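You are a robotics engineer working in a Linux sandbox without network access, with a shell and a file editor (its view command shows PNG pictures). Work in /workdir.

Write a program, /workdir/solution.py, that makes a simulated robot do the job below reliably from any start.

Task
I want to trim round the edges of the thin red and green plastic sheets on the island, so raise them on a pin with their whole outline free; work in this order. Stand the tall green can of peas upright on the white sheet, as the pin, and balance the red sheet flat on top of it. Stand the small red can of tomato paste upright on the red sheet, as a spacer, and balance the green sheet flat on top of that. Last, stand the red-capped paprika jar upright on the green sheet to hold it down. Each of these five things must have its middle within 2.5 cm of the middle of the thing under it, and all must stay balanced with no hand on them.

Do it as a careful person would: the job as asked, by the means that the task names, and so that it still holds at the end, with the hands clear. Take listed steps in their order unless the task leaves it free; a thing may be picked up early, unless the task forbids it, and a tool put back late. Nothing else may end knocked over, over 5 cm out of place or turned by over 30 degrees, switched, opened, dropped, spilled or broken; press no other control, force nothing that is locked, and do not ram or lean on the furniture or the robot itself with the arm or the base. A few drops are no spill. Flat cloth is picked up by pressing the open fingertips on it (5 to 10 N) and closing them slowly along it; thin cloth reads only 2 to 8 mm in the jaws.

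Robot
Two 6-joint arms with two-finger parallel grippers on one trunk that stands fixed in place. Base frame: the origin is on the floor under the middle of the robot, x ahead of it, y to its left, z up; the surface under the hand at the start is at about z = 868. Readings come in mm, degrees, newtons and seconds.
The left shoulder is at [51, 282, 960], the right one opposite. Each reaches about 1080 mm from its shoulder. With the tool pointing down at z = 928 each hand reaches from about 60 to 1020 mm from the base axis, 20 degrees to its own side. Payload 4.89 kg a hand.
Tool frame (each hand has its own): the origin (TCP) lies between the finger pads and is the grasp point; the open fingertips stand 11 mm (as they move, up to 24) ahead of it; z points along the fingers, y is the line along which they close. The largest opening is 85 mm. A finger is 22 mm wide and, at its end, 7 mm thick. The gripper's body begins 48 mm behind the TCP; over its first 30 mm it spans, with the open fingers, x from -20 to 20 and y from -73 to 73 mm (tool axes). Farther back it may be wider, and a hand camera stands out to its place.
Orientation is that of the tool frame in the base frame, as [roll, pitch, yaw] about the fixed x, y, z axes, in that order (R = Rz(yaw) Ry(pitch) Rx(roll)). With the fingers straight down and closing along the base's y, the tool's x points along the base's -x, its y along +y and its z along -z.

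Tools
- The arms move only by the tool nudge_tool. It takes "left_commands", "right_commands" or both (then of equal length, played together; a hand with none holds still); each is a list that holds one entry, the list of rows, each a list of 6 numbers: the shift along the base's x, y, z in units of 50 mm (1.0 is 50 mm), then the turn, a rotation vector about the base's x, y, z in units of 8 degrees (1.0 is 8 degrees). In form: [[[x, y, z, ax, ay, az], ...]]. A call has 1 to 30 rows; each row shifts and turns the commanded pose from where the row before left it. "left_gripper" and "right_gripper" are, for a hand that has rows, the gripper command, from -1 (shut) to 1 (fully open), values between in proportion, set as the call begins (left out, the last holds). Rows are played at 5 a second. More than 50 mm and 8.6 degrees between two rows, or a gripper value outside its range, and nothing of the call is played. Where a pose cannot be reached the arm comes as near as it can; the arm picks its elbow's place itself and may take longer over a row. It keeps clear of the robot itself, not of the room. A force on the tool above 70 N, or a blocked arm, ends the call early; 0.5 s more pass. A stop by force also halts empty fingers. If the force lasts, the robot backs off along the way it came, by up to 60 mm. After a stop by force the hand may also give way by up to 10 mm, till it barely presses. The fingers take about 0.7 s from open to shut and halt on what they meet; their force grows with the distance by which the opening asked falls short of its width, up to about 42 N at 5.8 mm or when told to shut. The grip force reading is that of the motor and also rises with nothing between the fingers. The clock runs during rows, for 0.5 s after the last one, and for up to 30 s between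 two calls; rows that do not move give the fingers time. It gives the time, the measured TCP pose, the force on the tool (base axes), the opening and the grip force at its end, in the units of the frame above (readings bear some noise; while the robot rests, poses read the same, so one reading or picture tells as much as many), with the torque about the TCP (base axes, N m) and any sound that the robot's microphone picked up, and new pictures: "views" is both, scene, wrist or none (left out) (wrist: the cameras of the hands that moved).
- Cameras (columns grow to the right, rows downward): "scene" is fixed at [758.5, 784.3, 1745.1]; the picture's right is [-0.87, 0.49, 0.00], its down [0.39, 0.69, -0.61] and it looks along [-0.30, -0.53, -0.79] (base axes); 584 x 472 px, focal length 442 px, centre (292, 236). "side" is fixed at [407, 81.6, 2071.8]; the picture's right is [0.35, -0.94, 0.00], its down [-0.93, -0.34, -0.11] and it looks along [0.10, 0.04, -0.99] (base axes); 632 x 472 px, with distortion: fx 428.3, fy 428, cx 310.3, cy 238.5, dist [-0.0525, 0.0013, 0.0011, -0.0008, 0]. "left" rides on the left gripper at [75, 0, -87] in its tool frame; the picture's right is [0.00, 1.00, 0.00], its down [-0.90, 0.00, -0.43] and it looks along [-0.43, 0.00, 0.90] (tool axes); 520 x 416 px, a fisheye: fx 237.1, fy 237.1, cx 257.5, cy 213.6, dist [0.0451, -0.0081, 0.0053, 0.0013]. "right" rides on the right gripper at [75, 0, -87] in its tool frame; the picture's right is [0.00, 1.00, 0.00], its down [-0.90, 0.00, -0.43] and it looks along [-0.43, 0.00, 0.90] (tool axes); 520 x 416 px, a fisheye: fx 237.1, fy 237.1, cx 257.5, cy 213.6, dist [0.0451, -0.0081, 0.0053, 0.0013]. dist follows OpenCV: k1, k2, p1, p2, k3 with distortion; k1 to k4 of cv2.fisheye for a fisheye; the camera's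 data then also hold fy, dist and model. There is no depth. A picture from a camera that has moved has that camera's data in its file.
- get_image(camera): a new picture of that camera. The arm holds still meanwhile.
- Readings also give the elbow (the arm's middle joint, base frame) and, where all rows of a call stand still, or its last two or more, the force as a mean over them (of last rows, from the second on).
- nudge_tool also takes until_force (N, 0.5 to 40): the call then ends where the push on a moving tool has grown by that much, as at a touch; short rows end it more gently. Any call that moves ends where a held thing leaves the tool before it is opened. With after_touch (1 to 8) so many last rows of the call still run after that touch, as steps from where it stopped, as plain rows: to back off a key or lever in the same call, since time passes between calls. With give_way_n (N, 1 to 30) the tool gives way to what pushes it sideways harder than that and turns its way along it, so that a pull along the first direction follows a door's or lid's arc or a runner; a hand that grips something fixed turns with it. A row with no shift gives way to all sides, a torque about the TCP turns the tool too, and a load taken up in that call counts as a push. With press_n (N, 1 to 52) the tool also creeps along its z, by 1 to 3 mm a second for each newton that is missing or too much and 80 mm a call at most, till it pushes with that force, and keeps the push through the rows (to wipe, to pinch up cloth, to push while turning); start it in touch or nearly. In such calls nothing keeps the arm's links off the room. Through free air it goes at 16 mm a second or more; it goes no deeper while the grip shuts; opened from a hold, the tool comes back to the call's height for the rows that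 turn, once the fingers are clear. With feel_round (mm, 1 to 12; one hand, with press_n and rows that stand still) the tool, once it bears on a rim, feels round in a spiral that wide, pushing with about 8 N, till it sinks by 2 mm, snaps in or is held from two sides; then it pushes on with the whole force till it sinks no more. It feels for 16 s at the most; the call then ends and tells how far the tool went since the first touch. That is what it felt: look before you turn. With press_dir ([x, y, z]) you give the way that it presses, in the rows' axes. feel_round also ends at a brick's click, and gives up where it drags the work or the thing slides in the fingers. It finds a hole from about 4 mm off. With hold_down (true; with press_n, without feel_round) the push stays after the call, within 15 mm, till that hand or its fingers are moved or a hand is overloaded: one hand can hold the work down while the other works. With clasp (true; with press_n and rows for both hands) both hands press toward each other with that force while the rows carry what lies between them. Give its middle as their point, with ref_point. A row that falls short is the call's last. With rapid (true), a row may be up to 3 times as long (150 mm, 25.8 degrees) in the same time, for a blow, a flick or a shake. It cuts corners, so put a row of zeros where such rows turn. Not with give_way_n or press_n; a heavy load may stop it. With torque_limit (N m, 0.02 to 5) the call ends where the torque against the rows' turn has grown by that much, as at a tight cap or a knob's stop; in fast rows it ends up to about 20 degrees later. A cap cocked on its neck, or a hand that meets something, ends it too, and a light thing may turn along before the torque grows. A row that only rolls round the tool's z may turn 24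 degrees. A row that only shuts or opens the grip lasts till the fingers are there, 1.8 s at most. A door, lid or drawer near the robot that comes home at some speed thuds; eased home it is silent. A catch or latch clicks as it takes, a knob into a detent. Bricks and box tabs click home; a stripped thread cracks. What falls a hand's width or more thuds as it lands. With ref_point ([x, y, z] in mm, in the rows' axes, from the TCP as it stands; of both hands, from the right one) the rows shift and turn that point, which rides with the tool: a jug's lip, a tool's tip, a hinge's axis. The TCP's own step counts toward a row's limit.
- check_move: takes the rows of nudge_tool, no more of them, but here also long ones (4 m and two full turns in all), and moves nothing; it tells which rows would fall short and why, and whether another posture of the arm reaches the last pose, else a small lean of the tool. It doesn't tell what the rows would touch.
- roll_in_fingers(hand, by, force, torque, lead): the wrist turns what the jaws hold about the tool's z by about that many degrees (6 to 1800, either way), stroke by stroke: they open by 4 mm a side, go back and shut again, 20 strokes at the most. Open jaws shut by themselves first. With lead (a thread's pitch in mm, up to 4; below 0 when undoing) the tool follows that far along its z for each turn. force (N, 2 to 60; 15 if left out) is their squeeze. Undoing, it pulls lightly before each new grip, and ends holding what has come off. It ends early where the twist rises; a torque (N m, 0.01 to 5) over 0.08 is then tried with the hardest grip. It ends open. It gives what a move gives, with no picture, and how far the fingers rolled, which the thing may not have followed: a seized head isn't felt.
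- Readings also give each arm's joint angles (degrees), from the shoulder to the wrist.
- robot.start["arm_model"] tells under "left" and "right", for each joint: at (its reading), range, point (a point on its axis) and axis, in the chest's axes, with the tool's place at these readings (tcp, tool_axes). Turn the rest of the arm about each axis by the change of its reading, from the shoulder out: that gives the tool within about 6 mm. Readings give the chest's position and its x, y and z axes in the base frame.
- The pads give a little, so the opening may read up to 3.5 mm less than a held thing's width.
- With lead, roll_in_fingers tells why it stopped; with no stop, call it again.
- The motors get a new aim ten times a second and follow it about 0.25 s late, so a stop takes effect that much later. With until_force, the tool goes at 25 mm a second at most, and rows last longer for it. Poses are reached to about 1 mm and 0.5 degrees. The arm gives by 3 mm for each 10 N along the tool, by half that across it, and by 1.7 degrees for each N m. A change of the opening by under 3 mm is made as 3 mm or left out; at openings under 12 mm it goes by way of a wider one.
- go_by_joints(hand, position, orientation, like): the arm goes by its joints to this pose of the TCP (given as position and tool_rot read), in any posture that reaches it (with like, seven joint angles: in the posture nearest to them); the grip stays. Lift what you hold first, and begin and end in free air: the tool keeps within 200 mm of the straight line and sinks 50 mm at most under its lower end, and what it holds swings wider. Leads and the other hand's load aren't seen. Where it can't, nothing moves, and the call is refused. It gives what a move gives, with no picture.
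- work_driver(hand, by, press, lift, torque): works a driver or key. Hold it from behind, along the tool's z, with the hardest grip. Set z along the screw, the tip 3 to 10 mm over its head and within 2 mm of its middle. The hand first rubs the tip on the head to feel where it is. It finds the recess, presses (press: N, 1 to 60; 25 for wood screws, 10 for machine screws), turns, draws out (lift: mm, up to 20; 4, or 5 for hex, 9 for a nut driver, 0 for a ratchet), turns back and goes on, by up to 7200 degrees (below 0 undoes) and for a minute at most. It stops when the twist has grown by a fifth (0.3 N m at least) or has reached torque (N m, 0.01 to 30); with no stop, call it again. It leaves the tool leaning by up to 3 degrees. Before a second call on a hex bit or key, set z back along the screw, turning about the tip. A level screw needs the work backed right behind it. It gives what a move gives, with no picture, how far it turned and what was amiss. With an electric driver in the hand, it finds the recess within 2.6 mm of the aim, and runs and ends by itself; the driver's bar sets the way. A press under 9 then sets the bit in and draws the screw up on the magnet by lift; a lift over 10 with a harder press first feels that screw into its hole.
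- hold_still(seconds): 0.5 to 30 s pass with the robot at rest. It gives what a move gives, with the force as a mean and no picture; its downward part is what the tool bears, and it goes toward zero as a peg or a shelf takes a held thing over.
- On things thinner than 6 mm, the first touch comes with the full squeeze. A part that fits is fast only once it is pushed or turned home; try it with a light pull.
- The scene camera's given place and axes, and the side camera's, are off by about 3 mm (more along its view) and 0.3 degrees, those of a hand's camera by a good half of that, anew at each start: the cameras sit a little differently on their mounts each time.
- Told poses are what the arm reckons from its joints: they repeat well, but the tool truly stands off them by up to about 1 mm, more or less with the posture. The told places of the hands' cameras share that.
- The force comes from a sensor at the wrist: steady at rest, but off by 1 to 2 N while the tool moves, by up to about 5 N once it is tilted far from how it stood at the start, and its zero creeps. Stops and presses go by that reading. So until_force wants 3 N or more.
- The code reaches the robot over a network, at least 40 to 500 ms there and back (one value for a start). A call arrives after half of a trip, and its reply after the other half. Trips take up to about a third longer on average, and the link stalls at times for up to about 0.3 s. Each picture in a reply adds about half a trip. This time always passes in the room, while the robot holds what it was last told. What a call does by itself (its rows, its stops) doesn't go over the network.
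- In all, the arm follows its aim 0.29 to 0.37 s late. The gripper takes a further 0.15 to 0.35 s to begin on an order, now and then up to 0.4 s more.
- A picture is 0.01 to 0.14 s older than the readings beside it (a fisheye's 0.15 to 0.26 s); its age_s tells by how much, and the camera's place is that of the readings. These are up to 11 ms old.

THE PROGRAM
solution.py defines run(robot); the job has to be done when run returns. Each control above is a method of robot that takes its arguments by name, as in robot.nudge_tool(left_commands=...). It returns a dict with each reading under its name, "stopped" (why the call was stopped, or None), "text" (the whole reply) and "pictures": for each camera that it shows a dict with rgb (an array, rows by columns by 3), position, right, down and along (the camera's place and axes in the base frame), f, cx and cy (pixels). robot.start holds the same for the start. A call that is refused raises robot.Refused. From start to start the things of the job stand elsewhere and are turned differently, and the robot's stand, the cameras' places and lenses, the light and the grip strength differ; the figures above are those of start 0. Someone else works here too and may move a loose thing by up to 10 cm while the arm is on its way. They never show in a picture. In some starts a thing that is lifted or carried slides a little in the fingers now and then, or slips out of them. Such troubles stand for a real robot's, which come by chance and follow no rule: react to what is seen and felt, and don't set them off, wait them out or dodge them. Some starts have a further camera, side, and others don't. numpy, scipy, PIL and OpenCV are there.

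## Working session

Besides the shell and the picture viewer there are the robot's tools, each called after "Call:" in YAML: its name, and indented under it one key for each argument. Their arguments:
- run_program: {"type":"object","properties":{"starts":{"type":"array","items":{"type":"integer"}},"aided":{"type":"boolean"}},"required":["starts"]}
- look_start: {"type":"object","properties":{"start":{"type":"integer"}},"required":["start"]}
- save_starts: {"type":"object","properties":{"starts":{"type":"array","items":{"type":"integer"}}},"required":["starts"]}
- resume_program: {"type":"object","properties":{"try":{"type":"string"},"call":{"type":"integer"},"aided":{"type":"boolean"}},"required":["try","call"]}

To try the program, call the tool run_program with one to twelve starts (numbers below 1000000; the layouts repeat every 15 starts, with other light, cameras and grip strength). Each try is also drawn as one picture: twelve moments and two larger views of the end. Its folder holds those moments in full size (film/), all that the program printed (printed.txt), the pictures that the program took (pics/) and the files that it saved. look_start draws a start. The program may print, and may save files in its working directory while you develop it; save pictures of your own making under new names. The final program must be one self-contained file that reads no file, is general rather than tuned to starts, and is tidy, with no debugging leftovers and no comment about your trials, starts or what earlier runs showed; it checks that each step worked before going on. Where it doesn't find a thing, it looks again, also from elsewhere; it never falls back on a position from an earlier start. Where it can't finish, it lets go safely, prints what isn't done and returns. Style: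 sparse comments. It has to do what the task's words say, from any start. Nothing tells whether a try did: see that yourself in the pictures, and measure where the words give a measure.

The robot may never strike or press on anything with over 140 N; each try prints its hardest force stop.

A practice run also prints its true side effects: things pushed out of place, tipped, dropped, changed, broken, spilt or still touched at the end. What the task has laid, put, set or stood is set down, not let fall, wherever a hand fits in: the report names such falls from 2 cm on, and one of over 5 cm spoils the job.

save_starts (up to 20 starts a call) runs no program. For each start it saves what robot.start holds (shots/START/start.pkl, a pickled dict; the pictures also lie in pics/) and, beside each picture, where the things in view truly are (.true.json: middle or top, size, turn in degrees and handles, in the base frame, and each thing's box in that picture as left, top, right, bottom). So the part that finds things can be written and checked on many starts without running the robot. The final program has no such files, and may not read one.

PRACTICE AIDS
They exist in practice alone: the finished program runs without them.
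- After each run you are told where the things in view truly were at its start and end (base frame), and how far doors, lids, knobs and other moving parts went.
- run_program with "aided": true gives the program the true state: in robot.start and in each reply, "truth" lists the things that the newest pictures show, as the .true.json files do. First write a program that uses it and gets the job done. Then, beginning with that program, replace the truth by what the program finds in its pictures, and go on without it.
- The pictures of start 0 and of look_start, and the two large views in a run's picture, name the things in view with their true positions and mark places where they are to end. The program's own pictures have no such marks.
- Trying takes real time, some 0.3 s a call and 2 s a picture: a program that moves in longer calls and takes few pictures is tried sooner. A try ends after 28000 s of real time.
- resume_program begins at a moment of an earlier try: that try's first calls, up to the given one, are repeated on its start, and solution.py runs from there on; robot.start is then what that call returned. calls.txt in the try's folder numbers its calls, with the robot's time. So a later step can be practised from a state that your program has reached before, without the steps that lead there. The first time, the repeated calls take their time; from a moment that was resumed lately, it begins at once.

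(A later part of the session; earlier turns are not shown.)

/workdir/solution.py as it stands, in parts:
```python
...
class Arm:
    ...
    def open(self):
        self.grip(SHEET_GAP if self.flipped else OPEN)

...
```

Call:
run_program:
  starts: [1510,1511,1512,1513,1514]

```text
start 1510: the program ran to its end; ended at 370 s after 193 calls; force stops 0; side effects: none; picture: runs/014_start1510/film.png
truly, at the start (base frame, mm): tin middle [739.0, 262.0, 922.0], turned -42.0 degrees; pot stand middle [630.0, 70.0, 871.0], turned 2.0 degrees; pot stand middle [652.0, 408.0, 871.0], turned 0.0 degrees; tin middle [694.0, 612.0, 903.0], turned -39.0 degrees; pot stand middle [582.0, -121.0, 871.0], turned 0.0 degrees; spice jar middle [707.0, -349.0, 915.0], turned 117.0 degrees; orange half middle [869.0, 529.0, 889.0], turned 20.0 degrees; rolling pin middle [584.0, 830.0, 894.0], turned 90.0 degrees; orange half middle [869.0, 611.0, 889.0], turned 48.0 degrees; walnut middle [864.0, 341.0, 883.0], turned 12.0 degrees
truly, at the end (base frame, mm): tin middle [629.0, 70.0, 928.0], turned -47.0 degrees; pot stand middle [630.0, 70.0, 871.0], turned 2.0 degrees; pot stand middle [629.0, 70.0, 985.0], turned 0.0 degrees; tin middle [630.0, 70.0, 1023.0], turned -39.0 degrees; pot stand middle [631.0, 69.0, 1061.0], turned 0.0 degrees; spice jar middle [634.0, 68.0, 1111.0], turned 117.0 degrees
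truly, parts that move: nut cracker lever turns from 0 (shut) to 62 (open) degrees: -0 at the start, -0 to -0 on the way, -0 at the end; tool chest top drawer slides from 0 (shut) to 224 (open) mm: 0 at the start, 0 to 0 on the way, 0 at the end

start 1511: the program ran to its end; ended at 318 s after 195 calls; force stops 0; side effects: none; picture: runs/014_start1511/film.png
truly, at the start (base frame, mm): tin middle [710.0, 227.0, 922.0], turned 0.0 degrees; pot stand middle [630.0, 73.0, 871.0], turned -177.0 degrees; pot stand middle [564.0, 352.0, 871.0], turned 0.0 degrees; tin middle [723.0, 663.0, 903.0], turned 86.0 degrees; pot stand middle [606.0, -113.0, 871.0], turned 0.0 degrees; spice jar middle [829.0, -324.0, 915.0], turned -78.0 degrees; walnut middle [814.0, 318.0, 883.0], turned 12.0 degrees; orange half middle [819.0, 529.0, 889.0], turned 20.0 degrees; walnut middle [817.0, 266.0, 886.0], turned 4.0 degrees; walnut middle [860.0, 308.0, 886.0], turned 6.0 degrees; nut dish middle [860.0, 287.0, 880.0], turned 0.0 degrees; orange half middle [819.0, 611.0, 889.0], turned 48.0 degrees; walnut middle [865.0, 258.0, 884.0], turned 4.0 degrees; walnut middle [895.0, 299.0, 884.0], turned -12.0 degrees; small tray middle [860.0, 570.0, 874.0], turned 0.0 degrees; orange half middle [901.0, 529.0, 889.0], turned 32.0 degrees
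truly, at the end (base frame, mm): tin middle [629.0, 72.0, 928.0], turned 0.0 degrees; pot stand middle [630.0, 73.0, 871.0], turned -177.0 degrees; pot stand middle [629.0, 73.0, 985.0], turned 0.0 degrees; tin middle [630.0, 73.0, 1023.0], turned 86.0 degrees; pot stand middle [629.0, 73.0, 1061.0], turned 0.0 degrees; spice jar middle [632.0, 74.0, 1111.0], turned -79.0 degrees
truly, parts that move: nut cracker lever turns from 0 (shut) to 62 (open) degrees: -0 at the start, -0 to -0 on the way, -0 at the end; bowl cupboard left door turns from 0 (shut) to 105 (open) degrees: 0 at the start, 0 to 0 on the way, 0 at the end; tool chest top drawer slides from 0 (shut) to 224 (open) mm: 0 at the start, 0 to 0 on the way, 0 at the end; dial scale pan slides from -1 (shut) to 20 (open) mm: 0 at the start, 0 to 0 on the way, 0 at the end; patty press lever turns from 0 (shut) to 80 (open) degrees: -0 at the start, -0 to -0 on the way, -0 at the end; dial scale needle turns from -15 (shut) to 310 (open) degrees: 0.1 at the start, 0.1 to 0.1 on the way, 0.1 at the end

start 1512: the program ran to its end; ended at 337 s after 206 calls; force stops 0; side effects: none; picture: runs/014_start1512/film.png
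truly, at the start (base frame, mm): tin middle [717.0, 194.0, 922.0], turned -155.0 degrees; pot stand middle [623.0, -9.0, 871.0], turned 62.0 degrees; pot stand middle [542.0, 261.0, 871.0], turned 0.0 degrees; tin middle [631.0, 496.0, 903.0], turned -140.0 degrees; pot stand middle [547.0, -380.0, 871.0], turned 0.0 degrees; spice jar middle [794.0, -407.0, 915.0], turned 30.0 degrees; walnut middle [814.0, 278.0, 883.0], turned 12.0 degrees; walnut middle [817.0, 226.0, 886.0], turned 4.0 degrees; ball of mince middle [844.0, -143.0, 895.0], turned -96.0 degrees; walnut middle [860.0, 268.0, 886.0], turned 6.0 degrees; walnut middle [865.0, 218.0, 884.0], turned 4.0 degrees; nut dish middle [860.0, 247.0, 880.0], turned 0.0 degrees; ball of mince middle [866.0, -196.0, 895.0], turned 82.0 degrees; orange half middle [819.0, 479.0, 889.0], turned 20.0 degrees; walnut middle [895.0, 259.0, 884.0], turned -12.0 degrees; plate middle [870.0, -163.0, 879.0], turned 0.0 degrees
truly, at the end (base frame, mm): tin middle [624.0, -10.0, 928.0], turned -155.0 degrees; pot stand middle [623.0, -9.0, 871.0], turned 62.0 degrees; pot stand middle [625.0, -11.0, 985.0], turned -3.0 degrees; tin middle [626.0, -11.0, 1023.0], turned -137.0 degrees; pot stand middle [627.0, -11.0, 1061.0], turned 0.0 degrees; spice jar middle [630.0, -11.0, 1111.0], turned 27.0 degrees
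truly, parts that move: nut cracker lever turns from 0 (shut) to 62 (open) degrees: -0 at the start, -0 to -0 on the way, -0 at the end; bowl cupboard left door turns from 0 (shut) to 105 (open) degrees: 0 at the start, 0 to 0 on the way, 0 at the end; dial scale pan slides from -1 (shut) to 20 (open) mm: 0 at the start, 0 to 0 on the way, 0 at the end; dial scale needle turns from -15 (shut) to 310 (open) degrees: 0.1 at the start, 0.1 to 0.1 on the way, 0.1 at the end

start 1513: the program ran to its end; ended at 372 s after 230 calls; force stops 0; side effects: none; picture: runs/014_start1513/film.png
truly, at the start (base frame, mm): tin middle [660.0, 150.0, 922.0], turned 0.0 degrees; pot stand middle [511.0, -195.0, 871.0], turned 149.0 degrees; pot stand middle [532.0, 273.0, 871.0], turned 0.0 degrees; tin middle [612.0, 598.0, 903.0], turned -130.0 degrees; pot stand middle [525.0, -428.0, 871.0], turned 0.0 degrees; spice jar middle [682.0, -364.0, 915.0], turned 96.0 degrees; walnut middle [764.0, 241.0, 883.0], turned 12.0 degrees; walnut middle [767.0, 189.0, 886.0], turned 4.0 degrees; walnut middle [810.0, 231.0, 886.0], turned 6.0 degrees; ball of mince middle [794.0, -180.0, 895.0], turned -96.0 degrees; walnut middle [815.0, 181.0, 884.0], turned 4.0 degrees; nut dish middle [810.0, 210.0, 880.0], turned 0.0 degrees; ball of mince middle [816.0, -233.0, 895.0], turned 82.0 degrees; walnut middle [845.0, 222.0, 884.0], turned -12.0 degrees; walnut middle [853.0, 189.0, 886.0], turned 3.0 degrees; plate middle [820.0, -200.0, 879.0], turned 0.0 degrees
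truly, at the end (base frame, mm): tin middle [511.0, -195.0, 928.0], turned 0.0 degrees; pot stand middle [511.0, -195.0, 871.0], turned 149.0 degrees; pot stand middle [511.0, -194.0, 985.0], turned -44.0 degrees; tin middle [511.0, -194.0, 1023.0], turned -129.0 degrees; pot stand middle [511.0, -195.0, 1061.0], turned 0.0 degrees; spice jar middle [511.0, -195.0, 1111.0], turned 96.0 degrees
truly, parts that move: nut cracker lever turns from 0 (shut) to 62 (open) degrees: -0 at the start, -0 to -0 on the way, -0 at the end; bowl cupboard right door turns from 0 (shut) to 105 (open) degrees: 0 at the start, 0 to 0 on the way, 0 at the end; dial scale needle turns from -15 (shut) to 310 (open) degrees: 0.1 at the start, 0.1 to 0.1 on the way, 0.1 at the end
Setback: stopped in row 26 (left hand): the held thing left the tool

start 1514: the program ran to its end; ended at 478 s after 292 calls; force stops 0; side effects: none; picture: runs/014_start1514/film.png
truly, at the start (base frame, mm): tin middle [765.0, 256.0, 922.0], turned 101.0 degrees; pot stand middle [628.0, -4.0, 871.0], turned -12.0 degrees; pot stand middle [594.0, 296.0, 871.0], turned 0.0 degrees; tin middle [620.0, 437.0, 903.0], turned -113.0 degrees; pot stand middle [599.0, -195.0, 871.0], turned 0.0 degrees; spice jar middle [658.0, -477.0, 915.0], turned -1.0 degrees
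truly, at the end (base frame, mm): tin middle [627.0, -6.0, 928.0], turned 103.0 degrees; pot stand middle [628.0, -4.0, 871.0], turned -12.0 degrees; pot stand middle [626.0, -6.0, 985.0], turned 1.0 degrees; tin middle [627.0, -7.0, 1023.0], turned -97.0 degrees; pot stand middle [628.0, -7.0, 1061.0], turned 0.0 degrees; spice jar middle [629.0, -8.0, 1111.0], turned -8.0 degrees
truly, parts that move: nut cracker lever turns from 0 (shut) to 62 (open) degrees: -0 at the start, -0 to -0 on the way, -0 at the end; bowl cupboard left door turns from 0 (shut) to 105 (open) degrees: 0 at the start, 0 to 0 on the way, 0 at the end
Setback: stopped in row 3 (left hand): the held thing left the tool
Setback: the can of tomato paste is not in the fingers
```

View /workdir/runs/013_start1507/film.png

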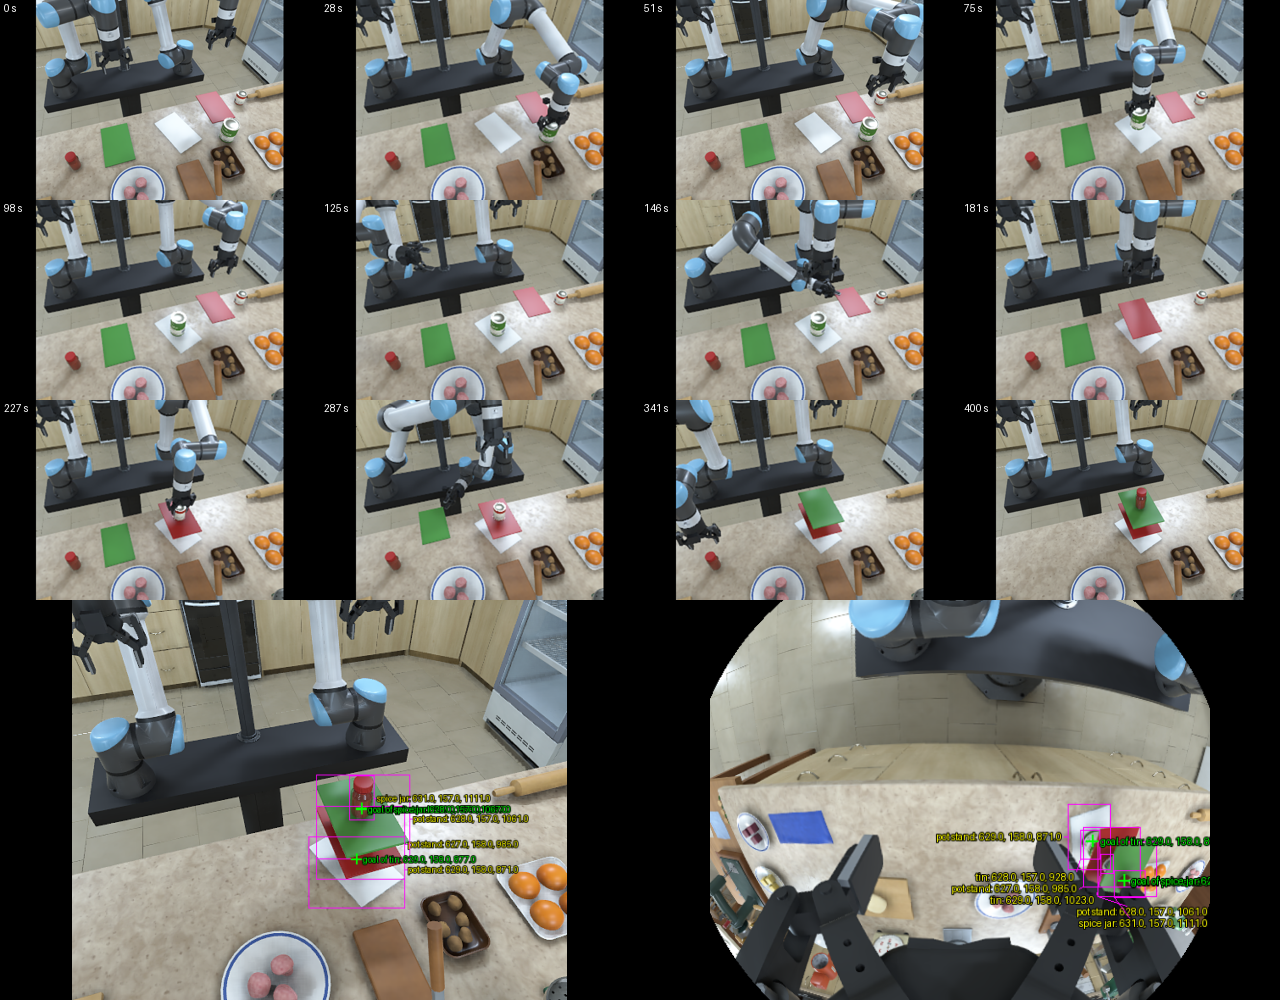

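```bash
cd /workdir; md5sum solution.py runs/013_start1500/solution.py runs/014_start1514/solution.py; tail -7 solution.py; python3 - <<'E'
from PIL import Image
a=[Image.open(f'runs/014_start{s}/film.png').crop((0,0,1280,600)) for s in (1513,1514)]
o=Image.new('RGB',(1280,1200)); o.paste(a[0],(0,0)); o.paste(a[1],(0,600)); o.save('/tmp/v.png')
E
```

```text
a8ae3758bff4cdf72f12efd54dadc261  solution.py
a8ae3758bff4cdf72f12efd54dadc261  runs/013_start1500/solution.py
a8ae3758bff4cdf72f12efd54dadc261  runs/014_start1514/solution.py


def run(robot):
    job = Job(robot)
    job.survey()
    job.work()
    job.finish()
```

View /tmp/v.png

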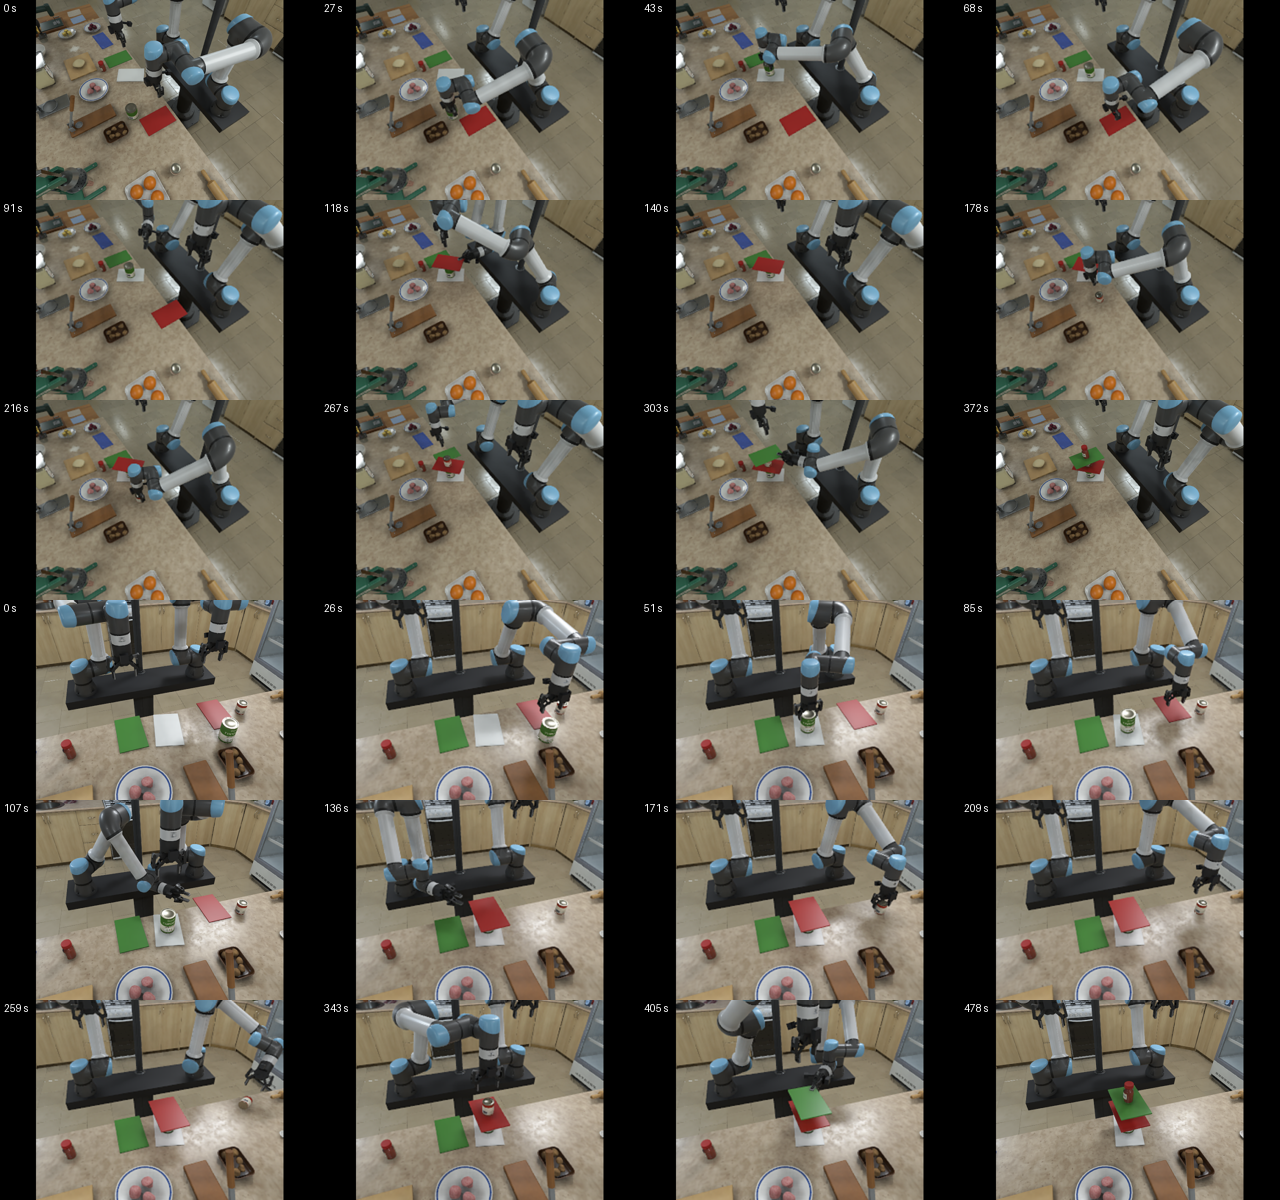

